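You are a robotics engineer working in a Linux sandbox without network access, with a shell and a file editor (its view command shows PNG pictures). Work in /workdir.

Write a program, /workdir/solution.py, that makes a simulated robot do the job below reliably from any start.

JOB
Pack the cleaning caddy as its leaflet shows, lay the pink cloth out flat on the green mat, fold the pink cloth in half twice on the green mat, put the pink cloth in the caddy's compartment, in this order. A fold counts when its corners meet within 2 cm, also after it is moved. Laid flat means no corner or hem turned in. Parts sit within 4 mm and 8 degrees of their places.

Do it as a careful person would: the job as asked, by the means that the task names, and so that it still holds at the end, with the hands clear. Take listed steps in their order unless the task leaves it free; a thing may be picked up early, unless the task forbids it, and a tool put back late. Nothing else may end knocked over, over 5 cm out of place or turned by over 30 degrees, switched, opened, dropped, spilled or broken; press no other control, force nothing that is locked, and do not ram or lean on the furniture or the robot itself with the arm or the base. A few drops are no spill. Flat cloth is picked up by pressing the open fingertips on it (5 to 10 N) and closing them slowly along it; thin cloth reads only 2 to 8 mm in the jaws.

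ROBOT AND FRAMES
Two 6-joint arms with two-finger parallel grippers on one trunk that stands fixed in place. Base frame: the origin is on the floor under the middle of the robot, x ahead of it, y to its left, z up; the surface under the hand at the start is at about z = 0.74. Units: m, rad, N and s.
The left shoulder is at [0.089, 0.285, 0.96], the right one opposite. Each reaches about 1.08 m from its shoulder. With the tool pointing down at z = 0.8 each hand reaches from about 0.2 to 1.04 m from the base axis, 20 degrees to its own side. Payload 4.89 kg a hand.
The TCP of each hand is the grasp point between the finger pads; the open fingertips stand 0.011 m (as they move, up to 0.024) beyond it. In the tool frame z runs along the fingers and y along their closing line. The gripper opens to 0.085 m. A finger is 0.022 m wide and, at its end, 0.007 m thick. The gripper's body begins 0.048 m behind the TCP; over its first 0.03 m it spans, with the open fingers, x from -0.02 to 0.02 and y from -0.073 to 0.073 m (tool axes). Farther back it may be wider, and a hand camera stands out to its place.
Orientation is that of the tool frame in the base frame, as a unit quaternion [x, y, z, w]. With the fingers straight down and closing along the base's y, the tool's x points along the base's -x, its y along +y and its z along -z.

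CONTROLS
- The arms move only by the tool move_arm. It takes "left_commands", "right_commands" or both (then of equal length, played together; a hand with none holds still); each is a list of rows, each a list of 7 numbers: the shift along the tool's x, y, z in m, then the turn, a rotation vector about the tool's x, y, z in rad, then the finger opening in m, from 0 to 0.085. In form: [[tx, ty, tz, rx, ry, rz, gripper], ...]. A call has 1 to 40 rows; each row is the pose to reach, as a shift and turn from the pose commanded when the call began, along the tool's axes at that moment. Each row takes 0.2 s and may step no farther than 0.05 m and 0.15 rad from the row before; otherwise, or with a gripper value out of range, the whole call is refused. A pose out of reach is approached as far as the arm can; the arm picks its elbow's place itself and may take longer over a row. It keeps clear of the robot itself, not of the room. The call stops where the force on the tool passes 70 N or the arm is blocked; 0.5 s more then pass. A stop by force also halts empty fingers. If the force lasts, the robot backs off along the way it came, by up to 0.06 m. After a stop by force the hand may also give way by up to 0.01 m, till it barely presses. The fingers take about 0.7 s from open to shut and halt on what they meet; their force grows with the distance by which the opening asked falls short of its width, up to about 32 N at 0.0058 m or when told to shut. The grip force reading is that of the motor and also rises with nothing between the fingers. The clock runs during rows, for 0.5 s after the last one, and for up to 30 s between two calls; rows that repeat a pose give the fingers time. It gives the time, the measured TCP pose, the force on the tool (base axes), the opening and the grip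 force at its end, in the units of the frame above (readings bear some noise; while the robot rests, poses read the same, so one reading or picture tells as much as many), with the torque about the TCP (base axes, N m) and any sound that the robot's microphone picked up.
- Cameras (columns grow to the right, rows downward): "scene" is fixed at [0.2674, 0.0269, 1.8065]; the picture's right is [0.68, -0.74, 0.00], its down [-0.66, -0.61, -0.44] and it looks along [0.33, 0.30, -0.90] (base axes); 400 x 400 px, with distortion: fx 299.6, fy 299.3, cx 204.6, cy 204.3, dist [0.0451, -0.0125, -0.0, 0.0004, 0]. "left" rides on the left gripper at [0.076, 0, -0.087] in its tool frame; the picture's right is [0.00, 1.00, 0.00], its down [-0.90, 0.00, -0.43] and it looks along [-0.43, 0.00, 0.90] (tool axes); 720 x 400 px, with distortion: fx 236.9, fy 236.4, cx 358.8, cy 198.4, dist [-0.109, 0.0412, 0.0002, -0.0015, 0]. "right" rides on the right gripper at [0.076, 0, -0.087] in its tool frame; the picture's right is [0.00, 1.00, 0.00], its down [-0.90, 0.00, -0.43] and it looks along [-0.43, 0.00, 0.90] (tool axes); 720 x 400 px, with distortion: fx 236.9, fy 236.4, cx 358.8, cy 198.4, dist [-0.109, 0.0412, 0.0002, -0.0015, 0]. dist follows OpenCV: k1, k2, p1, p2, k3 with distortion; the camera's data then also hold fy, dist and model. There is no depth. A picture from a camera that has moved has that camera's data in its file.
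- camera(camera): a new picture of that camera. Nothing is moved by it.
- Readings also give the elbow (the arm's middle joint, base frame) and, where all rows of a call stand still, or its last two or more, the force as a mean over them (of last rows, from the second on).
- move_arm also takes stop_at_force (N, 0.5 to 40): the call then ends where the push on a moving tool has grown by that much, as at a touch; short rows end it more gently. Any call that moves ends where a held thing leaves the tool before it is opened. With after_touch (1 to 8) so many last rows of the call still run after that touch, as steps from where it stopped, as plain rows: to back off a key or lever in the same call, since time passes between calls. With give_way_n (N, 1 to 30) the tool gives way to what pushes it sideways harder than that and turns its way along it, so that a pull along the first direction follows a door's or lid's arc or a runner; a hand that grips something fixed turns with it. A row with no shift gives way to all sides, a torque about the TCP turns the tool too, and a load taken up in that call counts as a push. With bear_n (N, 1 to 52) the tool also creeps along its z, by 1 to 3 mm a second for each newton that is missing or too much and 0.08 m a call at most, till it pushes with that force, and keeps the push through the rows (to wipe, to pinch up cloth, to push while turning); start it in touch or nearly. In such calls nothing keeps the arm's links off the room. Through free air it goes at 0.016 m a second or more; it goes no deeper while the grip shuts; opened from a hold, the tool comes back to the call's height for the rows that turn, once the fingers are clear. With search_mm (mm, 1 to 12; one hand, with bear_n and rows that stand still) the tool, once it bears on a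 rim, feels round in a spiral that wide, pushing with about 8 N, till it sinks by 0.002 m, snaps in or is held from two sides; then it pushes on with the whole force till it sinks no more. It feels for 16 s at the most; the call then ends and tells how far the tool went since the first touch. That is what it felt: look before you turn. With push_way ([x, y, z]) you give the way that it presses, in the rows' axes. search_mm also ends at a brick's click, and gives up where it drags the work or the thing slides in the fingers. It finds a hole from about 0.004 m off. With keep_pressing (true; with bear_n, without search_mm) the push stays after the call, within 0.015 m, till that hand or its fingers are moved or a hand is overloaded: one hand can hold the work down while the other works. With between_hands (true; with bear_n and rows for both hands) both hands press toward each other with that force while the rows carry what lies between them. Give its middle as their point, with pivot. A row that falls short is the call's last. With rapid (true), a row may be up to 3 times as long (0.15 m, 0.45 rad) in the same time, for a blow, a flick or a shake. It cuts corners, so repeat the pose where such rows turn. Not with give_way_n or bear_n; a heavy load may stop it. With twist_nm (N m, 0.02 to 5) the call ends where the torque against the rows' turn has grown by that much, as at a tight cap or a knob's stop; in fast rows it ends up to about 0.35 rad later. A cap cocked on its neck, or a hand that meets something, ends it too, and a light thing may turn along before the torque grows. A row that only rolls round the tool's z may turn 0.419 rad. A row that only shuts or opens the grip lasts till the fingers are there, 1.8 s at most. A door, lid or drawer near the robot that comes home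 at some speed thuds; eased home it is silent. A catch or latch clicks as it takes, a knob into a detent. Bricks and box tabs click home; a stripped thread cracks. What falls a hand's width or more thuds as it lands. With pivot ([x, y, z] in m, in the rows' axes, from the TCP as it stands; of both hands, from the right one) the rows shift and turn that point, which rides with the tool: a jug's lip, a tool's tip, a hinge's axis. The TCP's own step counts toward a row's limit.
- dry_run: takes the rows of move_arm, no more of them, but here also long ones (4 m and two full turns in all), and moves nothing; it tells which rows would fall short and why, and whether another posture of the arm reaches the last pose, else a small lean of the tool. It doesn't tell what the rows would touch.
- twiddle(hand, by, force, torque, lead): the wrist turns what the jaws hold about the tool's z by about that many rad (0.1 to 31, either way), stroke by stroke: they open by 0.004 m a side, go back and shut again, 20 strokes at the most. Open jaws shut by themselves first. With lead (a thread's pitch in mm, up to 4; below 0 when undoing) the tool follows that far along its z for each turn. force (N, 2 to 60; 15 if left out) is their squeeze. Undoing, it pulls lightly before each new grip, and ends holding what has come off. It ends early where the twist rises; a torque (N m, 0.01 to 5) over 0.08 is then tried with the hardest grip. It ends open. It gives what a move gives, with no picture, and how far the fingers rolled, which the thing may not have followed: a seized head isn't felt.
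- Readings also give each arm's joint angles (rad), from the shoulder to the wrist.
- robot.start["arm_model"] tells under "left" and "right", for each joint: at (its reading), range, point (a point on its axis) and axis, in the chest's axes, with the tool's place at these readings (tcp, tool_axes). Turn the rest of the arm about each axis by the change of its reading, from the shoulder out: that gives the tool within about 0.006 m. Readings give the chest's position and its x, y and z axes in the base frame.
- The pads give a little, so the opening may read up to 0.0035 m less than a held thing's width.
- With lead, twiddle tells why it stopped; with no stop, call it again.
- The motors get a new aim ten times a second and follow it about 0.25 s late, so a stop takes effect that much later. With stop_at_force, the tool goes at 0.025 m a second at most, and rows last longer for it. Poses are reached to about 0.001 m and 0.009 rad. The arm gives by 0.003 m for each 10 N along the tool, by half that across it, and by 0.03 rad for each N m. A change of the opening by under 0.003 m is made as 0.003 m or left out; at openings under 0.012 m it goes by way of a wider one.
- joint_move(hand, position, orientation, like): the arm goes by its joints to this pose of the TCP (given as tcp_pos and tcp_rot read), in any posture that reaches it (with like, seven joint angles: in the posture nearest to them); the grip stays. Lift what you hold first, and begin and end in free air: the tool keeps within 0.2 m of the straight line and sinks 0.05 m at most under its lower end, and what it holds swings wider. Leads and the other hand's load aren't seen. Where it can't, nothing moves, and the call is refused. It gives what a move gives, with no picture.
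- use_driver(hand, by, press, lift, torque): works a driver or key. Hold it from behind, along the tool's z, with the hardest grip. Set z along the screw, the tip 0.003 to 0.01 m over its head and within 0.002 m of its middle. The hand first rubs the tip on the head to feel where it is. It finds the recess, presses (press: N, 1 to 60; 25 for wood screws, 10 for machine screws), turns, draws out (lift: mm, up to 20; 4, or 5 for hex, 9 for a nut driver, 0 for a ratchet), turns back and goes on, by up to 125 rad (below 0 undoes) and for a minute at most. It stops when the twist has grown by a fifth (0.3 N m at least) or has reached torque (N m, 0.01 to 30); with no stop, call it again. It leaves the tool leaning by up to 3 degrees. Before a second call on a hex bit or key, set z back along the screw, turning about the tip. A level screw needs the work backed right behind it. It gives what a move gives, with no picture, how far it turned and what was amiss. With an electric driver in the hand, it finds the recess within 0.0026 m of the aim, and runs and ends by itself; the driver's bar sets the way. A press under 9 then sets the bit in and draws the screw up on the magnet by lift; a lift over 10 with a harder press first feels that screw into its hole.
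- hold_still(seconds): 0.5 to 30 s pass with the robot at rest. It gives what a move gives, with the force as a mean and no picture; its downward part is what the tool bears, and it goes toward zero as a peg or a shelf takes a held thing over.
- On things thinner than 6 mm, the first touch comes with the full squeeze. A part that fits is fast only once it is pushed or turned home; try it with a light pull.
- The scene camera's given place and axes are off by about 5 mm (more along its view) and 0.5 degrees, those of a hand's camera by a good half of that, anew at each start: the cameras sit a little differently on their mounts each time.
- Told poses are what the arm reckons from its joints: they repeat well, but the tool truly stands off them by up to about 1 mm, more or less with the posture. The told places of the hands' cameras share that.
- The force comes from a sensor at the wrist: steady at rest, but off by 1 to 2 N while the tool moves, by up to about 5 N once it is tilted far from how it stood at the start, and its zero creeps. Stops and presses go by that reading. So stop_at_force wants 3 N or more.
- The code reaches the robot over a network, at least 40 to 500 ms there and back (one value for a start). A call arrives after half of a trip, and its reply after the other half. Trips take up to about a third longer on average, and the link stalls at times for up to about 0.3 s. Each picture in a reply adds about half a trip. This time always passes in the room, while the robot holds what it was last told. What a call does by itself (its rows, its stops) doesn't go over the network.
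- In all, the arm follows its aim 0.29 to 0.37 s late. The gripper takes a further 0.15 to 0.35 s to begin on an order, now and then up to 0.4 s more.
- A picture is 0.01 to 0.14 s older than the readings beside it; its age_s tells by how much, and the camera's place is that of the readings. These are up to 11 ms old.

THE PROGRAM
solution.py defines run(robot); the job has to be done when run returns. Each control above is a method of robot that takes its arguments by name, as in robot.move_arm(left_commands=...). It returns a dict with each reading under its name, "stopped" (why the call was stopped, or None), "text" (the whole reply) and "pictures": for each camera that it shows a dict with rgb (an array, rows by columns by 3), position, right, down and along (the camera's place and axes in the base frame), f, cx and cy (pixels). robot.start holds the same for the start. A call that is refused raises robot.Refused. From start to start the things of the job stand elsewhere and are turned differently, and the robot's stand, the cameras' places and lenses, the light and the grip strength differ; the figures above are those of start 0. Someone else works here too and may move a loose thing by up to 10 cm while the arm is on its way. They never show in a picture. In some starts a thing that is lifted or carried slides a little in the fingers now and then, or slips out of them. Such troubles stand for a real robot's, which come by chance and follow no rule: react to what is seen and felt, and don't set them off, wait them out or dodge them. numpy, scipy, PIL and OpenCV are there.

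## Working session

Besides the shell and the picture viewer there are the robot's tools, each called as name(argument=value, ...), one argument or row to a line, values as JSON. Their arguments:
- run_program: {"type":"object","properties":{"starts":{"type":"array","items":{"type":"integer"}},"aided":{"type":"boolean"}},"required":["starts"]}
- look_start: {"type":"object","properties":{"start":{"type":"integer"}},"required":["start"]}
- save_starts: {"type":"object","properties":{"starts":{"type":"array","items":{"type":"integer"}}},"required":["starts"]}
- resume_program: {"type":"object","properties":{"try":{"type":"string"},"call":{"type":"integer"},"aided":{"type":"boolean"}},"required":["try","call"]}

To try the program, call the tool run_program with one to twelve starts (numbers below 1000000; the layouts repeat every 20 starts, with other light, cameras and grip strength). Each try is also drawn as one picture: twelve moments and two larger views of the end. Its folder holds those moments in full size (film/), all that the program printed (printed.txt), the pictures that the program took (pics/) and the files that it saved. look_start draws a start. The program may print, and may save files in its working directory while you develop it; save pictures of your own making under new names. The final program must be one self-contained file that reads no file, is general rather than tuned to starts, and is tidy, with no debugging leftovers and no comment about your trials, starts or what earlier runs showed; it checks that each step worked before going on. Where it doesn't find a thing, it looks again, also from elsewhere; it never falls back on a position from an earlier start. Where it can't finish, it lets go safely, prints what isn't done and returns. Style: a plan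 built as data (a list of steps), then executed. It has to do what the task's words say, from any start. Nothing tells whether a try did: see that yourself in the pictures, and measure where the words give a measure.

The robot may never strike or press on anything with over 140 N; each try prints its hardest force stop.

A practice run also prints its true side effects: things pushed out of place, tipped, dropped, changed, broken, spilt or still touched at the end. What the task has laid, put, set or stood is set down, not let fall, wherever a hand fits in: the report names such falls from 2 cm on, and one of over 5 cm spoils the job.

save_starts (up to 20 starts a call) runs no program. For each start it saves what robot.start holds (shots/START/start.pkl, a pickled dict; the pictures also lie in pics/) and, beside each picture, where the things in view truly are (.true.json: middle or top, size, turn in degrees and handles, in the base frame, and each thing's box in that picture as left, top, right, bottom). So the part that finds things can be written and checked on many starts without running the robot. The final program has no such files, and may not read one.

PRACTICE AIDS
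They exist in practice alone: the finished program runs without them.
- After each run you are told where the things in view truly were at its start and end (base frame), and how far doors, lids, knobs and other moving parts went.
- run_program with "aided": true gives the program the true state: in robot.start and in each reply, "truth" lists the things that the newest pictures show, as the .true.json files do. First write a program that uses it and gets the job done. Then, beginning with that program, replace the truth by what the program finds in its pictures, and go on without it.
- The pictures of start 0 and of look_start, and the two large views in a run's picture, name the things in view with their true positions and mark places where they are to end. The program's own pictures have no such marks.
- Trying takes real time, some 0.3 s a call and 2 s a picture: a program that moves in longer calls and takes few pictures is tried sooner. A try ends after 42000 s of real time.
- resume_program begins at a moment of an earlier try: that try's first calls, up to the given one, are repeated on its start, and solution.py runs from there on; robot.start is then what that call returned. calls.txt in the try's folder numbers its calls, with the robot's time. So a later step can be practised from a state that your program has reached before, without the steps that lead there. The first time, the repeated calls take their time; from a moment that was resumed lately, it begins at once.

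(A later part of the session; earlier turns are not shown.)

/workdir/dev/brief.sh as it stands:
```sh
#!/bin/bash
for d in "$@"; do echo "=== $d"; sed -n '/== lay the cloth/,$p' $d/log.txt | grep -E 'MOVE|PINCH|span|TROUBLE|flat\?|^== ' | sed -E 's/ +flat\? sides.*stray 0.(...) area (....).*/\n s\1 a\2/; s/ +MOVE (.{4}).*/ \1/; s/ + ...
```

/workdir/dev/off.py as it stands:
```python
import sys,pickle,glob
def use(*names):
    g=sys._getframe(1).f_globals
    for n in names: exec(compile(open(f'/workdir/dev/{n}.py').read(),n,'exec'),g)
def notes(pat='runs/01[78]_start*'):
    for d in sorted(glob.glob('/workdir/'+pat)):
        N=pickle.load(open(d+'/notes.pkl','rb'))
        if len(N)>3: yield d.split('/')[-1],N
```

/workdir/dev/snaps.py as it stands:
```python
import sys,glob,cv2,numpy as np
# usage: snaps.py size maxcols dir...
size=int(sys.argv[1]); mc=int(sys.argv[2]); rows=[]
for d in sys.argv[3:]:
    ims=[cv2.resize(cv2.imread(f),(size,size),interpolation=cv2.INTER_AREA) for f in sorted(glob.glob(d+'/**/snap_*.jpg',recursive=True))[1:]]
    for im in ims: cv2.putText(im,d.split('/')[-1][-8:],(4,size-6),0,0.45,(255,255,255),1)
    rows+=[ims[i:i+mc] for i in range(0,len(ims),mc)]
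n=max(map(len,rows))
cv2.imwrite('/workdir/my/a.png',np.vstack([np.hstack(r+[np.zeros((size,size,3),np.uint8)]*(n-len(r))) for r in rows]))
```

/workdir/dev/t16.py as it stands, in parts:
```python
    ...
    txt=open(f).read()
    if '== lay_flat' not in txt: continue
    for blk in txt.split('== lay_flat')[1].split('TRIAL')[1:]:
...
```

```bash
cd /workdir; cat dev/f_bench.py dev/g_pack.py; sed -i 's/== lay_flat/== lay the cloth/' dev/brief.sh
```

```text
# ---------------------------------------------------------------- knowing the bench

PARKED = {'left': (0.42, 0.32, 1.1), 'right': (0.45, -0.3, 1.05)}

# Lookouts: the TCP's shift from the mat's front left corner, its height, yaw and pitch.
LOOKOUTS = (((0.1, -0.28), 1.1, 0.0, 0.1), ((0.12, -0.48), 1.08, 0.0, 0.0), ((0.2, -0.3), 1.06, -1.3, -0.4),
            ((0.15, -0.45), 1.06, 1.2, 0.0), ((0.05, -0.18), 1.04, -0.4, -0.1))

# Close views of the caddy from all sides, by which the camera is calibrated: the same, from the caddy's middle.
CLOSE_VIEWS = (((0.0, 0.0), 0.9, 0.0, 0.0), ((-0.02, 0.02), 0.9, -1.57, -0.6), ((-0.08, 0.0), 0.92, -2.5, -0.2),
               ((-0.04, -0.02), 0.92, 1.2, 0.1))

# Close views of an item that may have fallen: the same, from its place.
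PEEKS = (((0.02, 0.0), 0.9, 0.0, 0.0), ((0.0, -0.11), 0.9, 0.0, 0.0), ((-0.08, 0.0), 0.9, 0.0, 0.25), ((0.0, 0.11), 0.9, 0.0, 0.0),
         ((-0.03, -0.08), 0.92, 1.2, 0.1), ((-0.12, -0.1), 0.94, 0.5, 0.3))


class Bench:
    """What the robot has seen of the bench."""

    def __init__(self, rig):
        self.rig = rig
        self.mount = Rot.identity(), np.zeros(3)
        self.mat_rgb = self.corner = self.room = self.zone = self.view = self.cloth = self.spots = None
        self.packed, self.tried, self.let_go_at, self.folds = set(), set(), {}, 0

    @property
    def caddy(self):
        return self.room.things['caddy']

    def look(self):
        rig = self.rig
        data = rig.robot.camera(camera='left')['pictures']['left']
        view = View(data, rig.position('left'), rig.turn('left'), rig.width('left'), self.mat_rgb)
        remount(view, *self.mount)
        self.mat_rgb = view.mat_rgb
        return view

    def views(self, origin, lookouts, load=None):
        """Yields a view from each of the lookouts that the left hand can get to."""
        for shift, z, yaw, pitch in lookouts:
            try:
                travel(self.rig, self.room, 'left', at(origin + shift, z), down(yaw, pitch), OPEN if load is None else None, load)
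            except NoWay:
                continue
            yield self.look()

    def within_reach(self, xy):
        return self.corner[0] - 0.05 < xy[0] < self.room.boards_x + 0.04 and self.corner[1] - 0.82 < xy[1] < self.corner[1] + 0.04

    def note_items(self, view, but=None):
        """Notes the loose items that this view shows and returns their names."""
        seen = {item.name: spot_item(view, item, self.within_reach) for item in ITEMS if item.name not in self.packed | {but}}
        seen = {name: shape for name, shape in seen.items() if shape is not None}
        self.room.things.update(seen)
        return set(seen)

    def hidden(self, view, name):
        """Whether another item stands between the camera and this one."""
        shape = self.room.things[name]
        sight = np.linspace(view.position, shape.middle, 40)
        return any(self.room.things[item.name].distance(sight).min() < 0.006
                   for item in ITEMS if item.name != name and item.name in self.room.things)

    def note_caddy(self, view, anywhere=False):
        """Notes the caddy's place if this view shows it: near where it was or, in a wide view, anywhere."""
        rough = spot_caddy(view) if anywhere else self.caddy
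        caddy = rough and fit_caddy([view], rough)
        if caddy:
            self.room.things['caddy'] = caddy
            self.room.things.update({item.name: self.seat_of(item) for item in ITEMS if item.name in self.packed})
        return bool(caddy)

    def seat_of(self, item):
        return shape_of(item, at(self.caddy.place(item.well), Caddy.FLOOR_Z))

    def find_caddy(self, load=None):
        if not any(self.note_caddy(view, anywhere=True) for view in self.views(self.corner, LOOKOUTS, load)):
            raise Trouble('the caddy is not to be seen')

    def find_items(self, names):
        missing = set(names)
        for view in self.views(self.corner, LOOKOUTS if missing else ()):
            missing -= self.note_items(view)
            if not missing:
                break
        return missing

    def find_fallen(self, item):
        """Notes the pose of an item that may have fallen over, or into the caddy."""
        self.room.things.pop(item.name, None)
        for view in itertools.chain(self.views(self.corner, LOOKOUTS), self.views(self.caddy.middle, CLOSE_VIEWS)):
            self.note_items(view, but=item.name)
            for near in [xy for _, xy in patches_of(view, item) if self.within_reach(xy)][:2]:
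                shape = spot_fallen(list(itertools.islice(self.views(near, PEEKS), 3)), item, near)
                note_fallen(self, item, shape)
                if shape:
                    self.room.things[item.name] = shape
                    return
        raise Trouble('the %s is not to be seen' % item.name)


def survey(bench):
    """Finds the mat, the caddy and the items, and calibrates the camera on the caddy."""
    rig = bench.rig
    for shift, pitch in (((0, 0, 0), 0.25), ((-0.04, -0.1, 0.06), 0.15), ((0.06, 0.0, 0.08), 0.05)):
        rig.follow({'left': [(np.add(PARKED['left'], shift), down(0, pitch), OPEN)], 'right': [(PARKED['right'], down(), OPEN)]})
        view = bench.look()
        bounds = mat_bounds(view)
        if bounds:
            break
    else:
        raise Trouble('the mat is not to be seen')
    bench.corner = np.array(bounds[:2])
    bench.room = Room(bounds[1] + 0.021, bounds[2] - 0.03)
    bench.note_items(view)
    bench.find_caddy()
    bench.room.boards_x = max(bench.room.boards_x, bench.caddy.middle[0] + Caddy.HALF[0] + 0.01)
    bench.find_items(item.name for item in ITEMS if item.name not in bench.room.things)
    fitted = fit_caddy(list(bench.views(bench.caddy.middle, CLOSE_VIEWS)), bench.caddy, calibrate=True)
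    if not fitted:
        raise Trouble('the caddy is not where it was seen')
    bench.room.things['caddy'], bench.mount = fitted


# ---------------------------------------------------------------- packing

Grasp = namedtuple('Grasp', 'position turn well_turn opening rise')
YAWS = np.radians(np.arange(-150, 151, 10))


def choose_grasp(bench, item):
    """The grip on the item, and the hand's turn that has it upright at its well, that leave the most room at both places."""
    shape, opening = bench.room.things[item.name], 2 * item.radius + 0.014
    slant = np.arccos(shape.axis[2])
    tipped = Rot.from_rotvec(slant * unit(np.cross(UP, shape.axis)))
    yaws = YAWS if slant < 0.2 else wrap(angle_of(shape.axis) + np.array([0, np.pi]))
    pitches = (0, -0.2, -0.35, -0.5, -0.65, -0.8, 0.2, 0.35, 0.5) if slant < 0.9 else (0.7, 0.8, 0.95, 0.55, -0.8, -0.95, -1.1)
    best = (-np.inf, None)
    for grip, pitch in itertools.product(item.grips, pitches):
        lean = slant - abs(pitch)
        depth = 0.02 if slant < 0.9 else min((item.radius - 0.002 - 0.011 * np.sin(lean)) / np.cos(lean), 0.02)
        poses, gaps = [], []
        for foot, tip, angles, width in ((shape.foot, tipped, yaws, opening), (bench.seat_of(item).foot, Rot.identity(), YAWS, opening - 0.006)):
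            turns = tip * Rot.concatenate([down(yaw, pitch) for yaw in angles])
            positions = foot + tip.apply(UP) * (grip - 0.02 + depth) - turns.apply(UP) * (tip_reach(2 * item.radius) - depth)
            low, high = [room_for(bench.rig, bench.room, 'left', positions + rise * UP, turns, width, skip=[item.name]) for rise in (0, 0.14)]
            poses.append((positions, turns))
            gaps.append(np.minimum(np.minimum(low, high), 0.012))
        least = np.minimum(gaps[0][:, None], gaps[1])
        score = (least + 0.3 * (gaps[0][:, None] + gaps[1]) - 0.0006 * np.abs(yaws[:, None] - YAWS)
                 - 0.0001 * np.abs(YAWS) - 0.003 * abs(pitch))
        i, j = np.unravel_index(np.argmax(score), score.shape)
        if score[i, j] > best[0] and least[i, j] > -0.01:
            (positions, turns), (_, well_turns) = poses
            best = score[i, j], Grasp(positions[i], turns[int(i)], well_turns[int(j)], opening, (item.height - grip + 0.07 - depth) * UP)
        if best[0] > 0.0185:
            break
    if best[1] is None:
        raise Trouble('no room to grip the %s' % item.name)
    return best[1]


def reach_round(bench, item, grasp):
    """Lowers the open fingers round the item. Tells whether they got there and it is seen between them."""
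    rig = bench.rig
    rig.go('left', grasp.position + grasp.rise - 0.015 * UP, grasp.turn)
    if not rig.go('left', grasp.position, grasp.turn, step=0.005, stop_at_force=8):
        view = bench.look()
        log('   between', round(agreement(view, item, bench.room.things[item.name]), 2))
        if bench.hidden(view, item.name) or agreement(view, item, bench.room.things[item.name]) > 0.5:
            return True
    rig.go('left', grasp.position + grasp.rise, grasp.turn, step=0.025)
    return False


def approach(bench, item):
    """Brings the open fingers round the standing item, following it if it has been moved, and returns the grasp."""
    things = bench.room.things
    for _ in range(3):
        if item.name not in things and bench.find_items([item.name]):
            break
        grasp, planned = choose_grasp(bench, item), things[item.name].foot
        travel(bench.rig, bench.room, 'left', grasp.position + grasp.rise, grasp.turn, grasp.opening)
        if item.name not in bench.note_items(bench.look()):
            del things[item.name]
            continue
        shift = things[item.name].foot - planned
        grasp = grasp._replace(position=grasp.position + shift)
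        if np.linalg.norm(shift) < 0.007 and reach_round(bench, item, grasp):
            return grasp
    raise Trouble('could not get the fingers round the %s' % item.name)


def approach_fallen(bench, item):
    """Brings the open fingers round the item, however it rests, and returns the grasp."""
    grasp = choose_grasp(bench, item)
    travel(bench.rig, bench.room, 'left', grasp.position + grasp.rise, grasp.turn, grasp.opening)
    if not reach_round(bench, item, grasp):
        raise Trouble('could not get the fingers round the %s' % item.name)
    return grasp


class Held:
    """An item in the left hand."""

    def __init__(self, rig, item, shape):
        self.rig, self.item, self.width = rig, item, rig.width('left')
        to_tool = rig.turn('left').inv()
        self.foot = to_tool.apply(shape.foot - rig.position('left')) * [1, 0, 1]
        heights = np.linspace(0.6 * item.radius, item.height - item.radius, 4)
        self.balls = self.foot + heights[:, None] * to_tool.apply(shape.axis), np.full(4, item.radius)

    def foot_z(self):
        return (self.rig.position('left') + self.rig.turn('left').apply(self.foot))[2]

    def tcp_for(self, xy, z, turn):
        return at(xy, z) - turn.apply(self.foot)

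    def check(self):
        if abs(self.rig.width('left') - self.width) > 0.0035:
            raise Trouble('the %s has slipped from the fingers' % self.item.name)


def push_into_well(bench, held, turn):
    """Lowers the item into its well, feeling for it where it meets the rim. Tells whether it went home."""
    rig, aim = bench.rig, bench.caddy.place(held.item.well)
    for attempt in range(4):
        rig.go('left', held.tcp_for(aim, Caddy.RIM_Z + 0.008, turn), turn, step=0.02)
        free = rig.force('left')
        if attempt == 3:
            rig.fingers(['left'], [rig.grip['left']] * 3, bear_n=12, search_mm=9, push_way=turn.inv().apply(-UP).tolist())
        else:
            rig.go('left', held.tcp_for(aim, Caddy.FLOOR_Z - 0.003, turn), turn, step=0.004, stop_at_force=8)
        if held.foot_z() > Caddy.FLOOR_Z + 0.003:
            rig.go('left', rig.position('left') - 0.003 * UP, rest=2)
            if (rig.force('left') - free)[2] < 3:
                rig.go('left', rig.position('left') - (held.foot_z() - Caddy.FLOOR_Z + 0.003) * UP, step=0.004, stop_at_force=10)
        held.check()
        if held.foot_z() < Caddy.FLOOR_Z + 0.01:
            return True
        aim = aim + 0.0015 * unit((rig.force('left') - free)[:2])
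    return False


def put_in_well(bench, item, grasp):
    """Grips the item that is between the fingers, carries it to its well and pushes it home."""
    rig, room = bench.rig, bench.room
    stood = room.things.pop(item.name)
    rig.fingers(['left'], [2 * item.radius - 0.007])
    if abs(rig.width('left') - 2 * item.radius + 0.002) > (0.005 if stood.axis[2] > 0.9 else 0.0065):
        rig.fingers(['left'], [grasp.opening])
        rig.go('left', grasp.position + grasp.rise, step=0.025)
        raise Trouble('the fingers have missed the %s' % item.name)
    held = Held(rig, item, stood)
    rig.go('left', grasp.position + 0.05 * UP, step=0.025)
    note_lifted(bench, item, held, grasp)
    held.check()

    def hover(z):
        position = held.tcp_for(bench.caddy.place(item.well), z, grasp.well_turn)
        travel(rig, room, 'left', position, grasp.well_turn, load=held.balls)
        held.check()

    hover(MAT_Z + 0.14)
    if not bench.note_caddy(bench.look()):
        if not any(bench.note_caddy(view) for view in bench.views(bench.caddy.middle, [((-0.03, 0.0), 1.0, 0.0, 0.0)], held.balls)):
            bench.find_caddy(held.balls)
        hover(MAT_Z + 0.14)
    seated = push_into_well(bench, held, grasp.well_turn)
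    if not seated:
        rig.go('left', rig.position('left') + 0.05 * UP, step=0.025)
        travel(rig, room, 'left', grasp.position + 0.03 * UP, grasp.turn, load=held.balls)
        rig.go('left', grasp.position - 0.004 * UP, step=0.004, stop_at_force=4)
    rig.fingers(['left'], [grasp.opening - 0.006])
    rig.go('left', rig.position('left') + grasp.rise, step=0.025)
    if not seated:
        raise Trouble('the %s does not go into its well' % item.name)
    seat = bench.seat_of(item)
    fit, shape = refit(bench.look(), item, seat, 0.002)
    log('   seated check', item.name, round(fit, 2), ((shape.foot - seat.foot) * 1000).round(1))
    if fit < 0.4 or np.linalg.norm(shape.foot - seat.foot) > 0.012:
        raise Trouble('the %s is not seen in its well' % item.name)


def pack(bench, item):
    """Packs one item. After a failed try it is sought anew, as it may have fallen anywhere, even into its well."""
    if item.name not in bench.tried:
        bench.tried.add(item.name)
        put_in_well(bench, item, approach(bench, item))
    else:
        bench.find_caddy()
        bench.find_fallen(item)
        shape = bench.room.things[item.name]
        if shape.axis[2] < 0.97 or np.linalg.norm(shape.foot - bench.seat_of(item).foot) > 0.006:
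            put_in_well(bench, item, approach_fallen(bench, item))
    bench.packed.add(item.name)
    bench.room.things[item.name] = bench.seat_of(item)
```

```bash
cd /workdir; dev/brief.sh runs/032_start3{00,01,03,04,06,08,10}
```

```text
=== runs/032_start300
== lay the cloth out flat | s031 a0.24 pick l:w43c1@45 | s042 a0.39 pick l:w36c0@5 | s115 a0.42 pick l:w29c2@29 | s025 a0.35 spre l:w36c1@55 r:w24c0@21 sp244 -1 | s037 a0.50 spre l:w32c3@22 r:w36c0@22 sp235 1 | s035 a0.88 spre l:w36c3@26 r:w29c2@24 sp248 -1 | s023 a0.92 smoo | s021 a0.70 spre l:w43c0@28 r:w36c1@21 sp248 1 | s007 a0.93 smoo | s003 a0.99 == fold the cloth in half l:w29c0@131 r:w29c1@131 TROUBLE a hand has fallen short of its place == lay the cloth out flat | s004 a0.51 pick l:w40c3@111 | s015 a0.41 pick l:w32c1@24 | s089 a0.47 spre l:w40c1@60 r:w36c0@18 sp234 -1 | s035 a0.69 spre l:w29c2@29 r:w00c3@2 r:w19c3@13 r:w36c3@38 sp233 1 | s018 a0.74 spre l:w24c2@30 r:w00c1@26 r:w08c1@32 r:w29c1@40 sp253 -1 | s022 a0.83 smoo | s012 a0.88 spre l:w32c2@25 r:w48c3@27 sp253 1 | s010 a0.91 smoo | s033 a0.61 spre l:w40c2@30 r:w19c3@22 r:w60c3@24 sp239 1 | s019 a0.87 smoo | s024 a0.93 spre l:w48c1@27 r:w32c0@24 sp257 -1 TROUBLE the cloth does not come to lie flat 
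=== runs/032_start301
== lay the cloth out flat | s026 a0.24 pick r:w20c3@26 r:w16c3@34 r:w29c3@28 | s023 a0.44 spre l:w23c1@23 r:w29c0@78 sp318 -1 | s047 a0.85 spre l:w40c1@24 r:w32c0@29 sp236 1 | s012 a0.94 smoo | s003 a0.99 == fold the cloth in half l:w23c2@132 r:w23c3@132 TROUBLE a hand has fallen short of its place == lay the cloth out flat | s007 a0.51 pick l:w32c1@23 | s131 a0.56 spre l:w23c1@75 r:w23c0@26 sp290 1 | s007 a0.75 spre l:w32c2@30 r:w00c3@23 r:w32c3@28 sp255 -1 | s024 a0.87 smoo | s004 a0.95 smoo | s005 a0.93 spre l:w32c0@24 r:w00c3@21 r:w36c3@29 sp251 1 | s009 a0.88 smoo | s026 a0.92 smoo | s019 a0.96 spre l:w32c0@29 r:w20c1@20 r:w32c1@26 sp251 -1 | s025 a0.91 smoo | s019 a0.90 smoo TROUBLE the cloth does not come to lie flat 
=== runs/032_start303
== lay the cloth out flat | s035 a0.22 pick l:w27c3@18 | s061 a0.37 spre l:w27c1@25 r:w75c2@72 sp241 -1 | s064 a0.29 pick l:w27c1@28 | s018 a0.48 spre l:w37c0@45 r:w17c3@26 r:w31c3@17 sp252 -1 | s009 a0.56 spre l:w31c0@7 r:w27c3@33 sp227 1 | s010 a0.90 smoo | s004 a0.98 == fold the cloth in half l:w27c0@130 r:w27c2@131 == fold the cloth in half again l:w31c1@126 r:w44c1@181 TROUBLE the fold is not neat == lay the cloth out flat | s045 a0.30 pick l:w44c0@101 | s041 a0.32 spre l:w27c3@24 r:w48c2@26 sp243 1 | s028 a0.79 spre l:w31c0@6 r:w24c3@21 sp235 1 | s010 a0.83 smoo | s030 a0.59 spre l:w31c2@7 r:w27c3@18 sp262 -1 | s014 a0.89 smoo | s005 a0.91 smoo | s008 a0.93 spre l:w31c0@5 r:w24c3@24 sp239 1 | s009 a0.94 smoo | s005 a0.94 smoo | s008 a0.92 spre l:w27c1@27 r:w24c0@30 SLIP TROUBLE the cloth does not come to lie flat 
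=== runs/032_start304
== lay the cloth out flat | s037 a0.23 pick l:w28c3@29 | s023 a0.39 spre l:w39c2@74 r:w28c3@28 sp284 1 | s021 a0.62 spre l:w32c1@28 r:w28c2@23 sp257 -1 | s016 a0.86 smoo | s022 a0.88 spre l:w28c0@32 r:w23c1@23 sp247 -1 | s019 a0.92 smoo | s036 a0.49 spre l:w23c0@30 r:w23c1@24 sp249 -1 | s023 a0.87 smoo | s021 a0.89 spre l:w28c0@31 r:w32c1@26 sp246 -1 | s033 a0.87 spre l:w32c2@27 r:w28c1@25 sp245 1 | s011 a0.88 smoo TROUBLE the cloth does not come to lie flat 
=== runs/032_start306
== lay the cloth out flat | s081 a0.23 shov | s033 a0.25 pick l:w48c3@27 | s110 a0.44 pick l:w16c1@25 l:w29c1@33 | s040 a0.45 spre l:w32c1@27 r:w32c2@73 sp275 -1 | s041 a0.73 spre l:w32c0@29 r:w32c3@19 sp256 1 | s011 a0.83 smoo | s006 a0.87 spre l:w32c0@33 r:w00c1@23 r:w35c1@30 sp255 -1 | s037 a0.86 spre l:w32c1@25 r:w32c2@26 sp230 -1 | s036 a0.91 spre l:w51c0@26 r:w61c1@23 sp231 -1 | s038 a0.90 spre l:w45c3@18 r:w35c0@32 sp256 -1 | s015 a0.84 smoo TROUBLE the cloth does not come to lie flat 
=== runs/032_start308
== lay the cloth out flat | s036 a0.21 shov | s031 a0.24 pick l:w29c3@29 flat? sides [0.204 0.392 0.026 0.322] stray inf area 0.354 [0.36 0.358 0.354 0.364] spre l:w24c1@24 r:w31c2@43 sp238 -1 | s052 a0.56 spre l:w24c0@88 r:w24c3@25 sp294 1 | s010 a0.82 smoo | s017 a0.85 shov | s020 a0.88 smoo | s042 a0.90 spre l:w17c3@27 r:w29c2@23 l:w00c3@31 l:w29c3@43 sp265 1 | s012 a0.86 smoo | s007 a0.89 spre l:w24c0@27 r:w31c1@22 sp255 -1 | s006 a0.96 spre l:w17c3@26 r:w29c2@23 l:w41c3@32 sp250 1 TROUBLE the cloth does not come to lie flat == lay the cloth out flat | s010 a0.92 smoo | s004 a0.99 == fold the cloth in half l:w29c0@130 r:w29c1@130 == fold the cloth in half again l:w43c1@128 r:w24c1@181 == put the cloth in the compartment 
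=== runs/032_start310
== lay the cloth out flat | s028 a0.19 pick l:w32c3@23 | s096 a0.49 spre l:w24c0@68 r:w99c3@17 sp300 1 | s017 a0.66 spre l:w32c1@27 r:w28c2@24 sp257 -1 | s025 a0.89 smoo | s005 a0.95 smoo | s005 a0.96 == fold the cloth in half l:w28c1@130 r:w00c3@145 r:w28c3@131 TROUBLE a hand has fallen short of its place == lay the cloth out flat | s004 a0.50 pick l:w32c1@109 | s034 a0.40 pick l:w43c3@95 | s034 a0.32 pick l:w41c0@79 | s041 a0.26 pick l:w60c3@22 | s081 a0.39 spre l:w32c1@12 r:w28c0@25 sp267 -1 | s009 a0.79 spre l:w32c3@23 r:w36c0@24 SLIP | s017 a0.34 spre l:w41c3@82 r:w36c0@30 sp282 1 | s009 a0.70 spre l:w32c2@31 r:w20c3@25 r:w28c3@27 sp245 -1 | s007 a0.90 smoo | s012 a0.94 smoo | s011 a0.97 == fold the cloth in half l:w28c1@126 r:w28c3@114 TROUBLE a hand has fallen short of its place 
```

```bash
cd /workdir; for s in 300 301; do echo "#### $s"; head -1 runs/032_start$s/log.txt; sed -n '/== fold the cloth in half/,$p' runs/032_start$s/log.txt | head -32 | cut -c1-260; done
```

```text
#### 300
VARIANT 0 DROP None
== fold the cloth in half
   drapes 0.0 [0.007, 0.007, 0.007, 0.007]
#191 t=459.8 l[0.6719, 0.1641, 0.7702] F[0.9, 0.1, 0.3] w0.0404 r[0.6581, -0.0929, 0.7685] F[-0.2, -0.4, 0.5] w0.0404  (13s)
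#192 t=467.7 l[0.6727, 0.1632, 0.7659] F[1.0, -0.9, 7.5] M[-0.03, 0.11, 0.0] w0.0029 r[0.6586, -0.0924, 0.7659] F[-1.2, -0.7, 5.9] M[0.02, 0.04, 0.02] w0.0029 bear_n=7  (65s)
   PINCH left try 0 open 0.040 w 0.0029 corner 0 131mm
   PINCH right try 0 open 0.040 w 0.0029 corner 1 131mm
   TRUE pinched [[0.804, 0.177, 0.743], [0.787, -0.121, 0.741], [0.527, -0.105, 0.744], [0.543, 0.192, 0.742]] 01 298 23 297 03 261 12 261 02 395 13 397 open 0.89
#193 t=469.5 l[0.673, 0.1625, 0.9298] F[1.1, 0.1, -0.6] w0.0029 r[0.6589, -0.0924, 0.9308] F[-0.1, -0.2, -0.1] w0.0029  (18s)
   TRUE lifted [[0.67, 0.182, 0.771], [0.657, -0.113, 0.773], [0.648, -0.113, 0.772], [0.659, 0.183, 0.773]] 01 295 23 296 03 11 12 9 02 296 13 296 open 0.1
#194 pic left
#195 pic right
#196 t=473.8 l[0.7683, 0.1361, 0.9348] F[1.1, -0.4, -0.5] w0.0029 r[0.512, 0.1353, 0.9344] F[-0.1, -1.0, -0.3] w0.0029  (33s)
   TRUE hang [[0.787, 0.135, 0.776], [0.492, 0.134, 0.776], [0.493, 0.141, 0.776], [0.789, 0.143, 0.777]] 01 295 23 296 03 8 12 7 02 294 13 297 open 0.09
#197 t=477.0 l[0.7654, -0.075, 0.7763] F[0.5, 0.2, 1.7] w0.0029 r[0.5114, -0.0761, 0.7752] F[-0.7, -0.4, -0.3] w0.0029  (27s)
   TRUE laid [[0.788, 0.064, 0.741], [0.49, 0.066, 0.745], [0.493, 0.069, 0.746], [0.791, 0.066, 0.746]] 01 298 23 298 03 6 12 4 02 295 13 301 open 0.5
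#198 t=478.3 l[0.7655, -0.0748, 0.7763] F[0.5, 0.0, 1.9] w0.0248 r[0.5114, -0.0759, 0.7752] F[-0.6, -0.6, -0.1] w0.0248  (8s)
   TEXT left hand out of reach, approached as far as the arm can: row 2 (row 2: joint 3 at its end (1 is at the shoulder); short by 0.009 m and 0.0 rad)
#199 t=479.5 l[0.7593, -0.0996, 0.8317] F[0.4, -0.1, 1.4] w0.0248 r[0.5113, -0.1099, 0.837] F[-0.8, -0.9, -0.1] w0.0248  (5s)
   TEXT left hand out of reach, approached as far as the arm can: row 1 (row 1: joint 3 at its end (1 is at the shoulder); short by 0.01 m and 0.0 rad)
#200 t=480.4 l[0.7574, -0.0975, 0.8601] F[0.4, -0.2, 1.5] w0.0248 r[0.5114, -0.1099, 0.8699] F[-0.8, -1.2, -0.2] w0.0248  (2s)
   TEXT left hand out of reach, approached as far as the arm can: row 1 (row 1: joint 3 at its end (1 is at the shoulder); short by 0.006 m and 0.0 rad)
#201 t=482.1 l[0.7575, -0.0981, 0.8651] F[0.4, -0.3, 0.6] w0.0852 r[0.5115, -0.11, 0.8698] F[-1.5, -1.2, 0.0] w0.0852  (3s)
TROUBLE a hand has fallen short of its place
#202 t=483.7 l[0.7575, -0.0981, 0.8651] F[0.6, 0.0, 0.9] w0.0408 r[0.5114, -0.11, 0.8698] F[-1.4, -1.1, 0.1] w0.0404  (3s)
   TEXT left hand out of reach, approached as far as the arm can: row 1 (row 1: joint 3 at its end (1 is at the shoulder); short by 0.012 m and 0.0 rad)
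#203 t=484.6 l[0.7556, -0.0963, 0.8875] F[0.3, -0.5, 1.3] w0.0408 r[0.5118, -0.11, 0.9002] F[-1.5, -1.4, 0.1] w0.0404  (2s)
== lay the cloth out flat
#204 t=487.9 l[0.6462, 0.0303, 1.1133] F[0.7, 0.4, -0.3] w0.0852 r[0.4194, -0.309, 1.0593] F[-0.3, 0.1, 0.1] w0.0852  (7s)
#205 pic left
   TRUE seen 12 [[0.788, 0.065, 0.741], [0.49, 0.067, 0.745], [0.493, 0.07, 0.746], [0.791, 0.066, 0.746]] 01 298 23 298 03 6 12 4 02 295 13 301 open 0.52
   flat? sides [0.15  0.296 0.149 0.3  ] stray 0.004 area 0.514 [0.235 0.232 0.234 0.233]
   CHOICE (15,) 0.23 90/0.73/145mm *86/0.73/145mm 88/0.73/2mm 87/0.73/3mm
#### 301
VARIANT 2 DROP None
== fold the cloth in half
   drapes 0.0 [0.007, 0.007, 0.007, 0.007]
#172 t=408.1 l[0.6776, 0.1586, 0.7694] F[-0.2, 0.6, -0.1] w0.0404 r[0.6716, -0.0948, 0.7711] F[-0.5, 0.3, -0.4] w0.0400  (16s)
#173 t=421.6 l[0.6784, 0.1583, 0.7657] F[-1.4, 0.5, 6.7] M[0.05, 0.02, 0.03] w0.0023 r[0.6722, -0.0949, 0.7665] F[1.1, -0.3, 7.1] M[-0.1, -0.06, -0.01] w0.0023 bear_n=7  (106s)
   PINCH left try 0 open 0.040 w 0.0023 corner 2 132mm
   PINCH right try 0 open 0.040 w 0.0023 corner 3 132mm
   TRUE pinched [[0.803, -0.121, 0.741], [0.811, 0.175, 0.748], [0.549, 0.188, 0.741], [0.541, -0.11, 0.741]] 01 296 23 298 03 262 12 262 02 400 13 393 open 0.9
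#174 t=423.6 l[0.6777, 0.1605, 0.9305] F[0.8, 0.4, -0.1] w0.0023 r[0.6705, -0.0956, 0.9312] F[-0.6, 0.1, -1.3] w0.0023  (19s)
   TRUE lifted [[0.686, -0.117, 0.774], [0.695, 0.177, 0.774], [0.674, 0.184, 0.772], [0.684, -0.108, 0.773]] 01 294 23 292 03 9 12 22 02 301 13 285 open 0.09
#175 pic left
#176 pic right
#177 t=428.6 l[0.7639, 0.1357, 0.9341] F[-0.3, 0.3, -0.1] w0.0023 r[0.5075, 0.1359, 0.9347] F[-0.2, -0.2, -0.2] w0.0023  (44s)
   TRUE hang [[0.486, 0.124, 0.777], [0.781, 0.125, 0.777], [0.789, 0.143, 0.776], [0.496, 0.126, 0.776]] 01 295 23 293 03 10 12 20 02 304 13 285 open 0.08
#178 t=432.0 l[0.7618, -0.0738, 0.7753] F[1.4, -0.4, -1.1] w0.0023 r[0.5072, -0.0756, 0.7754] F[1.1, -0.3, 0.0] w0.0023  (39s)
   TRUE laid [[0.484, 0.063, 0.741], [0.782, 0.067, 0.741], [0.788, 0.07, 0.747], [0.491, 0.069, 0.741]] 01 298 23 297 03 9 12 9 02 304 13 291 open 0.5
#179 t=433.6 l[0.7619, -0.0739, 0.7751] F[1.8, -0.5, -1.0] w0.0252 r[0.5063, -0.0758, 0.7756] F[0.8, -0.4, 0.3] w0.0244  (15s)
#180 t=435.1 l[0.7547, -0.1022, 0.8381] F[2.3, -0.1, -0.8] w0.0252 r[0.5067, -0.1099, 0.8367] F[0.7, -0.2, 0.2] w0.0244  (8s)
   TEXT left hand out of reach, approached as far as the arm can: row 1 (row 1: joint 3 at its end (1 is at the shoulder); short by 0.022 m and 0.0 rad)
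#181 t=436.2 l[0.7539, -0.1014, 0.8485] F[1.9, -0.2, -1.0] w0.0252 r[0.5066, -0.1093, 0.8696] F[0.1, -0.6, -0.6] w0.0244  (2s)
   TEXT left hand out of reach, approached as far as the arm can: row 1 (row 1: joint 3 at its end (1 is at the shoulder); short by 0.01 m and 0.0 rad)
#182 t=438.1 l[0.7535, -0.1009, 0.8602] F[1.4, -0.8, -0.9] w0.0852 r[0.5067, -0.1098, 0.8701] F[0.4, -0.3, -0.2] w0.0852  (3s)
TROUBLE a hand has fallen short of its place
#183 t=439.9 l[0.7534, -0.101, 0.8602] F[1.2, -0.9, -1.0] w0.0396 r[0.5067, -0.1098, 0.8701] F[0.4, -0.1, -0.2] w0.0404  (3s)
   TEXT left hand out of reach, approached as far as the arm can: row 1 (row 1: joint 3 at its end (1 is at the shoulder); short by 0.02 m and 0.0 rad)
#184 t=441.1 l[0.7524, -0.0991, 0.8798] F[1.8, 0.2, -0.8] w0.0396 r[0.5068, -0.1101, 0.8999] F[0.1, -0.3, 0.0] w0.0404  (2s)
== lay the cloth out flat
#185 t=445.4 l[0.6426, 0.03, 1.1129] F[-0.5, 0.2, 0.0] w0.0848 r[0.4145, -0.3082, 1.0592] F[-0.5, 0.2, -0.2] w0.0852  (8s)
#186 pic left
   TRUE seen 9 [[0.484, 0.063, 0.741], [0.782, 0.067, 0.741], [0.788, 0.07, 0.747], [0.491, 0.069, 0.741]] 01 298 23 297 03 9 12 9 02 304 13 291 open 0.52
   flat? sides [0.148 0.299 0.149 0.302] stray 0.007 area 0.515 [0.239 0.232 0.231 0.24 ]
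   CHOICE (19,) 0.23 91/0.73/139mm 88/0.74/145mm *88/0.74/3mm 97/0.66/3mm
   MOVE pick_and_trail
```

```bash
cd /workdir; python3 dev/snaps.py 300 6 runs/032_start304 runs/032_start306
```

```text
(no output)
```

View /workdir/my/a.png

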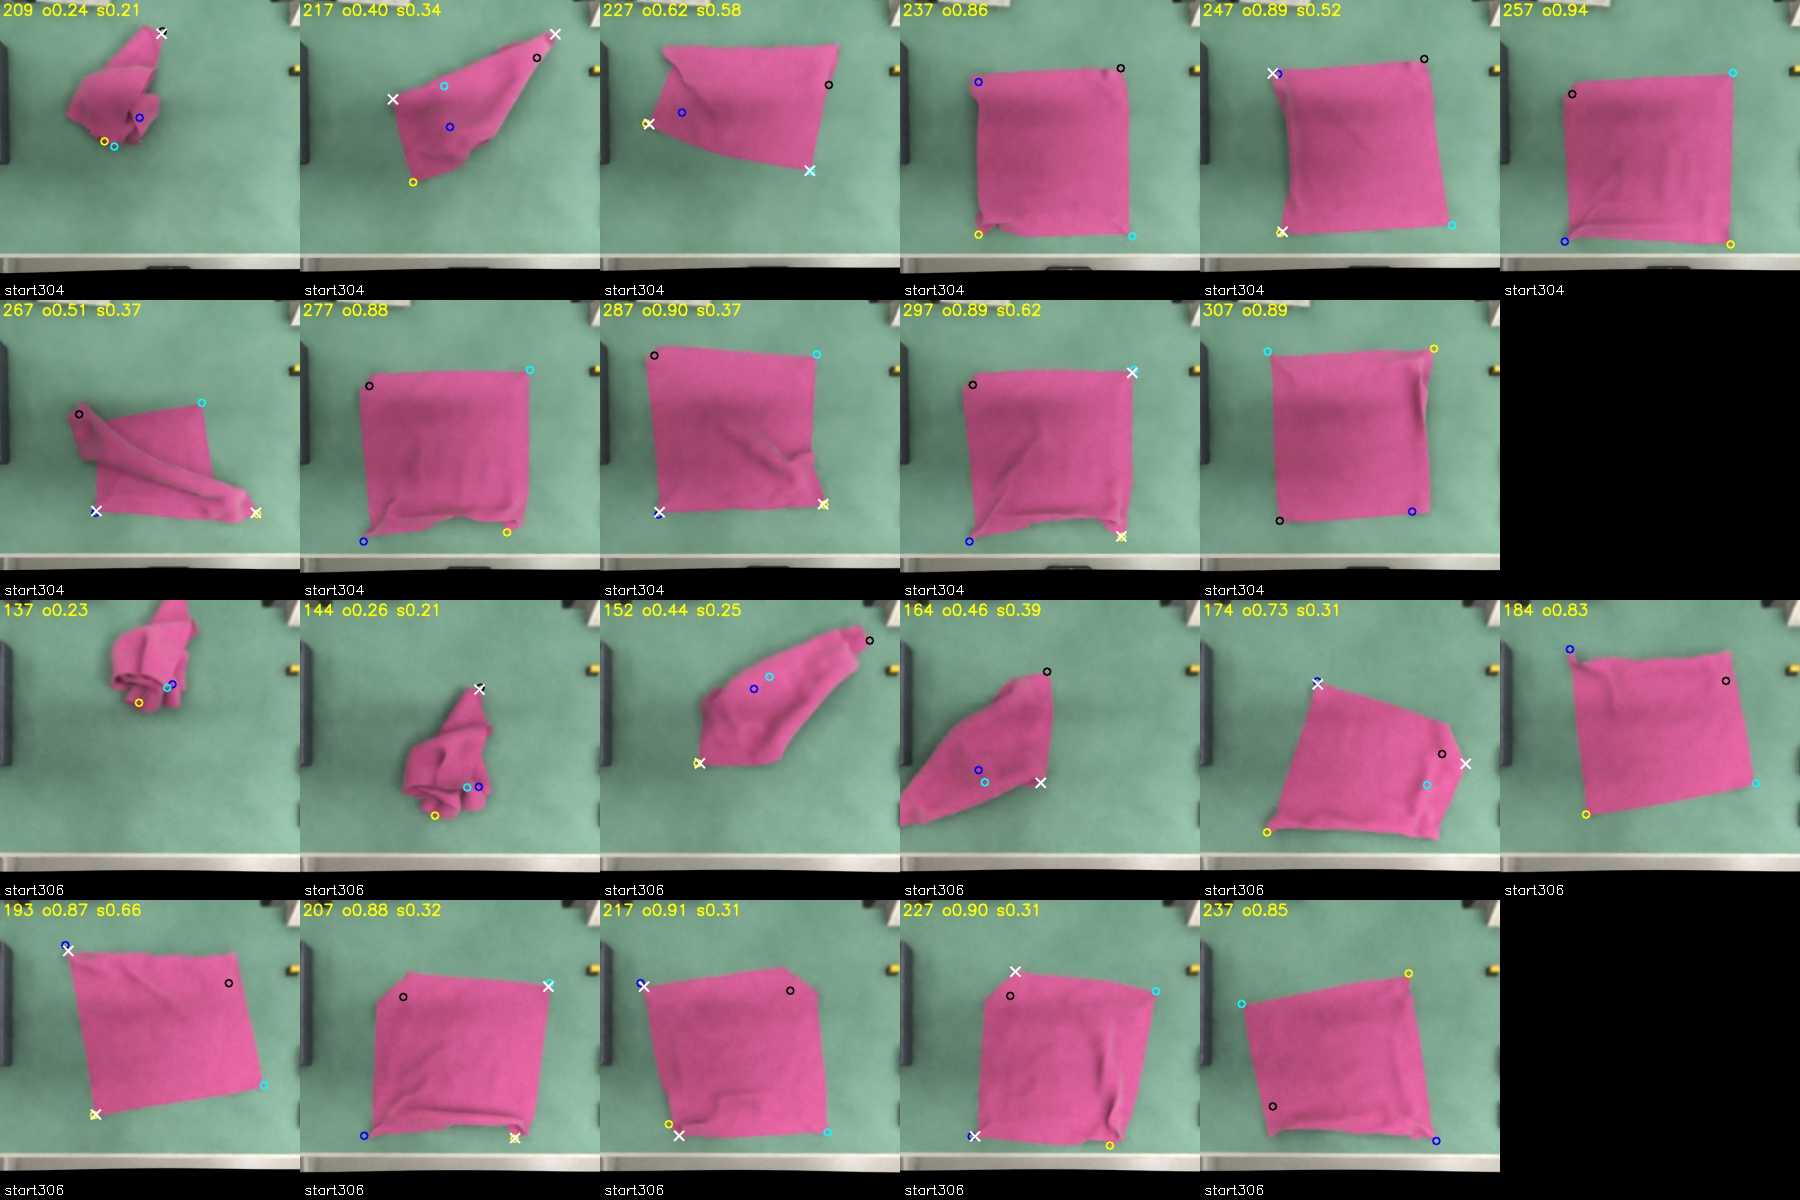

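```bash
cd /workdir; for s in 304 306; do echo "#### $s"; sed -n '/== lay the cloth/,$p' runs/032_start$s/log.txt | grep -E 'MOVE|PINCH|HANG|span|STOP|TRUE (laid|stroked)' | sed -E 's/TRUE ([a-z 0-9]+) \[\[.*\]\]/\1/; s/ F\[[^]]*\]//g' | cut -c1-170; done; grep -l rapid dev/*.py dev/v*/*.py
```

```text
#### 304
   MOVE pick_and_trail
   PINCH left try 0 open 0.040 w 0.0028 corner 3 29mm
   HANG l [269, 348, 201, 35] drop [268, 331, 200, 30]
   laid 01 115 23 169 03 193 12 175 02 72 13 304 open 0.39
   MOVE spread
   PINCH left try 0 open 0.040 w 0.0039 corner 2 74mm
   PINCH right try 0 open 0.040 w 0.0028 corner 3 28mm
#221 t=509.1 l[0.607, 0.2293, 1.0916] w0.0028 r[0.6069, -0.0547, 1.0911] w0.0028 stop_at_force=4 STOP stopped in row 13 (right hand): the force on the tool changed by as 
   span 0.284 way 1
   HANG l [112, 104, 290, 268] r [257, 313, 171, 26] drop [102, 101, 165, 17]
   laid 01 62 23 160 03 260 12 295 02 243 13 322 open 0.55
   MOVE spread
   PINCH left try 0 open 0.040 w 0.0032 corner 1 28mm
   PINCH right try 0 open 0.040 w 0.0028 corner 2 23mm
#231 t=545.1 l[0.666, 0.2144, 1.0904] w0.0023 r[0.666, -0.0421, 1.0909] w0.0023 stop_at_force=4 STOP stopped in row 9 (left hand): the force on the tool changed by as muc
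   span 0.257 way -1
   HANG l [234, 23, 265, 348] r [337, 242, 22, 248] drop [230, 15, -3, 247]
   laid 01 262 23 287 03 248 12 259 02 372 13 375 open 0.83
   MOVE smooth
   stroked 01 260 23 291 03 244 12 277 02 376 13 381 open 0.87
   stroked 01 244 23 284 03 240 12 291 02 382 13 365 open 0.86
   stroked 01 267 23 297 03 261 12 297 02 366 13 423 open 0.89
   stroked 01 277 23 293 03 259 12 296 02 410 13 384 open 0.89
   MOVE spread
   PINCH left try 0 open 0.040 w 0.0028 corner 0 32mm
   PINCH right try 0 open 0.040 w 0.0023 corner 1 23mm
#251 t=611.8 l[0.6658, 0.2111, 1.0911] w0.0028 r[0.6677, -0.0361, 1.0893] w0.0021 stop_at_force=4 STOP stopped in row 9 (left hand): the force on the tool changed by as m
   span 0.247 way -1
   HANG l [30, 256, 357, 229] r [259, 23, 266, 357] drop [-15, -4, 263, 226]
   laid 01 270 23 281 03 245 12 279 02 397 13 361 open 0.87
   MOVE smooth
   stroked 01 290 23 279 03 262 12 296 02 412 13 384 open 0.96
   stroked 01 287 23 277 03 268 12 294 02 417 13 379 open 0.97
   stroked 01 290 23 278 03 275 12 295 02 386 13 418 open 0.93
   stroked 01 280 23 213 03 173 12 215 02 265 13 353 open 0.51
   MOVE spread
   PINCH left try 0 open 0.040 w 0.0023 corner 0 30mm
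   PINCH right try 0 open 0.040 w 0.0023 corner 1 24mm
#271 t=676.2 l[0.6658, 0.2112, 1.0913] w0.0023 r[0.6663, -0.0381, 1.0902] w0.0021 stop_at_force=4 STOP stopped in row 11 (left hand): the force on the tool changed by as 
   span 0.249 way -1
   HANG l [30, 227, 354, 221] r [258, 28, 254, 340] drop [-16, 23, 253, 219]
   laid 01 238 23 279 03 260 12 282 02 396 13 349 open 0.85
   MOVE smooth
   stroked 01 246 23 270 03 275 12 285 02 413 13 345 open 0.91
   stroked 01 267 23 270 03 273 12 289 02 410 13 366 open 0.93
   stroked 01 274 23 278 03 278 12 295 02 428 13 364 open 0.96
   stroked 01 257 23 272 03 271 12 288 02 365 13 403 open 0.84
   MOVE spread
   PINCH left try 0 open 0.040 w 0.0028 corner 0 31mm
   PINCH right try 0 open 0.040 w 0.0032 corner 1 26mm
#291 t=742.2 l[0.6655, 0.2094, 1.0913] w0.0028 r[0.6646, -0.0367, 1.0916] w0.0028 stop_at_force=4 STOP stopped in row 8 (left hand): the force on the tool changed by as m
   span 0.246 way -1
   HANG l [30, 249, 358, 219] r [259, 20, 247, 340] drop [-13, 16, 247, 218]
   laid 01 266 23 280 03 264 12 280 02 402 13 367 open 0.84
   MOVE spread
   PINCH left try 0 open 0.040 w 0.0032 corner 2 27mm
   PINCH right try 0 open 0.040 w 0.0028 corner 1 25mm
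#301 t=777.5 l[0.6036, 0.2085, 1.0911] w0.0021 r[0.6067, -0.0362, 1.0902] w0.0023 stop_at_force=4 STOP stopped in row 9 (left hand): the force on the tool changed by as m
   span 0.245 way 1
   HANG l [350, 253, 26, 237] r [240, 25, 255, 324] drop [239, -16, -10, 236]
   laid 01 272 23 289 03 231 12 269 02 365 13 385 open 0.83
   MOVE smooth
   stroked 01 282 23 291 03 228 12 292 02 370 13 401 open 0.89
   stroked 01 295 23 284 03 236 12 295 02 346 13 432 open 0.91
   stroked 01 241 23 192 03 251 12 239 02 294 13 354 open 0.59
#### 306
   MOVE shove
#139 t=269.5 l[0.8858, 0.0695, 0.7694] w0.0400 stop_at_force=3 STOP stopped in row 8 (left hand): the force on the tool changed by as much as was asked; the commanded pos
   MOVE pick_and_trail
   PINCH left try 0 open 0.040 w 0.0048 corner 3 27mm
   HANG l [246, 345, 209, 28] drop [244, 331, 207, 0]
   laid 01 162 23 173 03 206 12 195 02 34 13 357 open 0.42
   MOVE pick_and_trail
   PINCH left try 0 open 0.040 w 0.0016 corner 1 25mm
   PINCH left try 1 open 0.045 w 0.0029 corner 1 33mm
   HANG l [238, 33, 223, 349] drop [237, 4, 223, 339]
   laid 01 178 23 220 03 208 12 178 02 24 13 380 open 0.44
   MOVE spread
   PINCH left try 0 open 0.040 w 0.0032 corner 1 27mm
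   PINCH right try 0 open 0.040 w 0.0032 corner 2 73mm
#168 t=361.5 l[0.7646, 0.2153, 1.0889] w0.0032 r[0.7641, -0.0596, 1.0911] w0.0029 stop_at_force=4 STOP stopped in row 16 (right hand): the force on the tool changed by as
   span 0.275 way -1
   HANG l [228, 17, 273, 313] r [271, 280, 89, 136] drop [207, 1, 89, 129]
   laid 01 273 23 58 03 245 12 293 02 263 13 330 open 0.69
   MOVE spread
   PINCH left try 0 open 0.040 w 0.0032 corner 0 29mm
   PINCH right try 0 open 0.040 w 0.0032 corner 3 19mm
#178 t=396.4 l[0.7057, 0.2086, 1.091] w0.0032 r[0.7035, -0.0477, 1.0903] w0.0029 stop_at_force=4 STOP stopped in row 9 (right hand): the force on the tool changed by as m
   span 0.256 way 1
   HANG l [34, 248, 355, 250] r [269, 354, 222, 39] drop [-15, 245, 220, 38]
   laid 01 287 23 183 03 283 12 297 02 401 13 334 open 0.8
   MOVE smooth
   stroked 01 291 23 184 03 279 12 290 02 410 13 316 open 0.84
#187 t=421.5 l[0.7796, 0.1157, 0.8683] w0.0296 r[0.7252, 0.0087, 0.8641] w0.0301 STOP stopped in row 8 (right hand): the force on the tool passed its limit at 70 N (the r
   stroked 01 292 23 183 03 278 12 289 02 366 13 365 open 0.8
   stroked 01 293 23 189 03 287 12 298 02 420 13 321 open 0.86
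   MOVE spread
   PINCH left try 0 open 0.040 w 0.0032 corner 0 33mm
   PINCH right try 0 open 0.040 w 0.0000 corner 1 23mm
   PINCH right try 1 open 0.045 w 0.0035 corner 1 30mm
#201 t=473.1 l[0.7627, 0.2077, 1.09] w0.0032 r[0.7654, -0.0474, 1.0897] w0.0029 stop_at_force=4 STOP stopped in row 10 (left hand): the force on the tool changed by as mu
   span 0.255 way -1
   HANG l [33, 254, 358, 218] r [272, 28, 258, 331] drop [-5, 28, 258, 218]
   laid 01 264 23 253 03 248 12 265 02 409 13 311 open 0.84
   MOVE spread
   PINCH left try 0 open 0.040 w 0.0032 corner 1 25mm
   PINCH right try 0 open 0.040 w 0.0032 corner 2 26mm
#211 t=507.2 l[0.7649, 0.1952, 1.0895] w0.0032 r[0.764, -0.0348, 1.0907] w0.0029 stop_at_force=4 STOP stopped in row 9 (right hand): the force on the tool changed by as m
   span 0.230 way -1
   HANG l [249, 26, 234, 328] r [356, 238, 21, 223] drop [247, 21, 15, 221]
   laid 01 238 23 253 03 257 12 260 02 404 13 302 open 0.87
   MOVE spread
   PINCH left try 0 open 0.040 w 0.0051 corner 0 26mm
   PINCH right try 0 open 0.040 w 0.0061 corner 1 23mm
#221 t=542.5 l[0.7628, 0.1947, 1.0904] w0.0024 r[0.767, -0.0364, 1.0891] w0.0029 stop_at_force=4 STOP stopped in row 9 (left hand): the force on the tool changed by as mu
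   span 0.231 way -1
   HANG l [21, 222, 338, 222] r [237, 29, 217, 272] drop [-4, 28, 212, 214]
   laid 01 234 23 252 03 242 12 266 02 391 13 305 open 0.83
   MOVE spread
   PINCH left try 0 open 0.040 w 0.0045 corner 3 18mm
   PINCH right try 0 open 0.040 w 0.0035 corner 0 32mm
#231 t=576.3 l[0.7625, 0.2073, 1.0907] w0.0024 r[0.765, -0.0488, 1.0887] w0.0024 stop_at_force=4 STOP stopped in row 9 (right hand): the force on the tool changed by as m
   span 0.256 way -1
   HANG l [271, 337, 217, 42] r [32, 214, 341, 255] drop [-3, 210, 217, 40]
   laid 01 279 23 184 03 283 12 293 02 400 13 328 open 0.79
   MOVE smooth
   stroked 01 289 23 194 03 276 12 289 02 410 13 319 open 0.86
#240 t=600.6 l[0.732, 0.1549, 0.8649] w0.0296 r[0.6798, 0.0424, 0.8646] w0.0301 STOP stopped in row 8 (right hand): the force on the tool passed its limit at 70 N (the re
   stroked 01 288 23 193 03 270 12 280 02 358 13 367 open 0.8
dev/e3.py
dev/i_cloth_v1.py
dev/i_cloth_v2.py
dev/t15.py
dev/v3/i_cloth_v1.py
dev/v3/i_cloth_v2.py
dev/v4/i_cloth_v1.py
dev/v4/i_cloth_v2.py
```

```bash
cd /workdir; python3 dev/zoom.py 4 0.2 0.001 032_start306:-6 032_start304:237,247,257,277,287,297; grep -n -B3 -A6 rapid dev/i_cloth_v2.py | head -70
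```

```text
217-    eased = {hand: np.array([x, zone.middle[1] + SIDE[hand] * half, z]) for hand in HANDS for x, _, z in [rig.position(hand)]}
218-    note_hang(bench, spots)
219-    carry(bench, {hand: [(eased[hand] + [shift, 0, 0], None, None) for shift in (0, 0.07, -0.07, -0.07, 0.07, 0.07, -0.07, -0.07, 0)]
220:                  for hand in HANDS}, step=0.149, rapid=True)
221-    ends = {hand: zone.middle + [way * 0.13, SIDE[hand] * half] for hand in HANDS}
222-    lay = {hand: laying_way(rig, hand, ends[hand], np.array([way, 0]), yaws[hand], 0.275, 0.025) for hand in HANDS}
223-    carry(bench, {hand: lay[hand][:1] for hand in HANDS}, step=0.03, rest=6)
224-    note_hang(bench, spots)
225-    carry(bench, {hand: lay[hand][1:] for hand in HANDS}, step=0.03)
226-    show(bench, 'laid')
```

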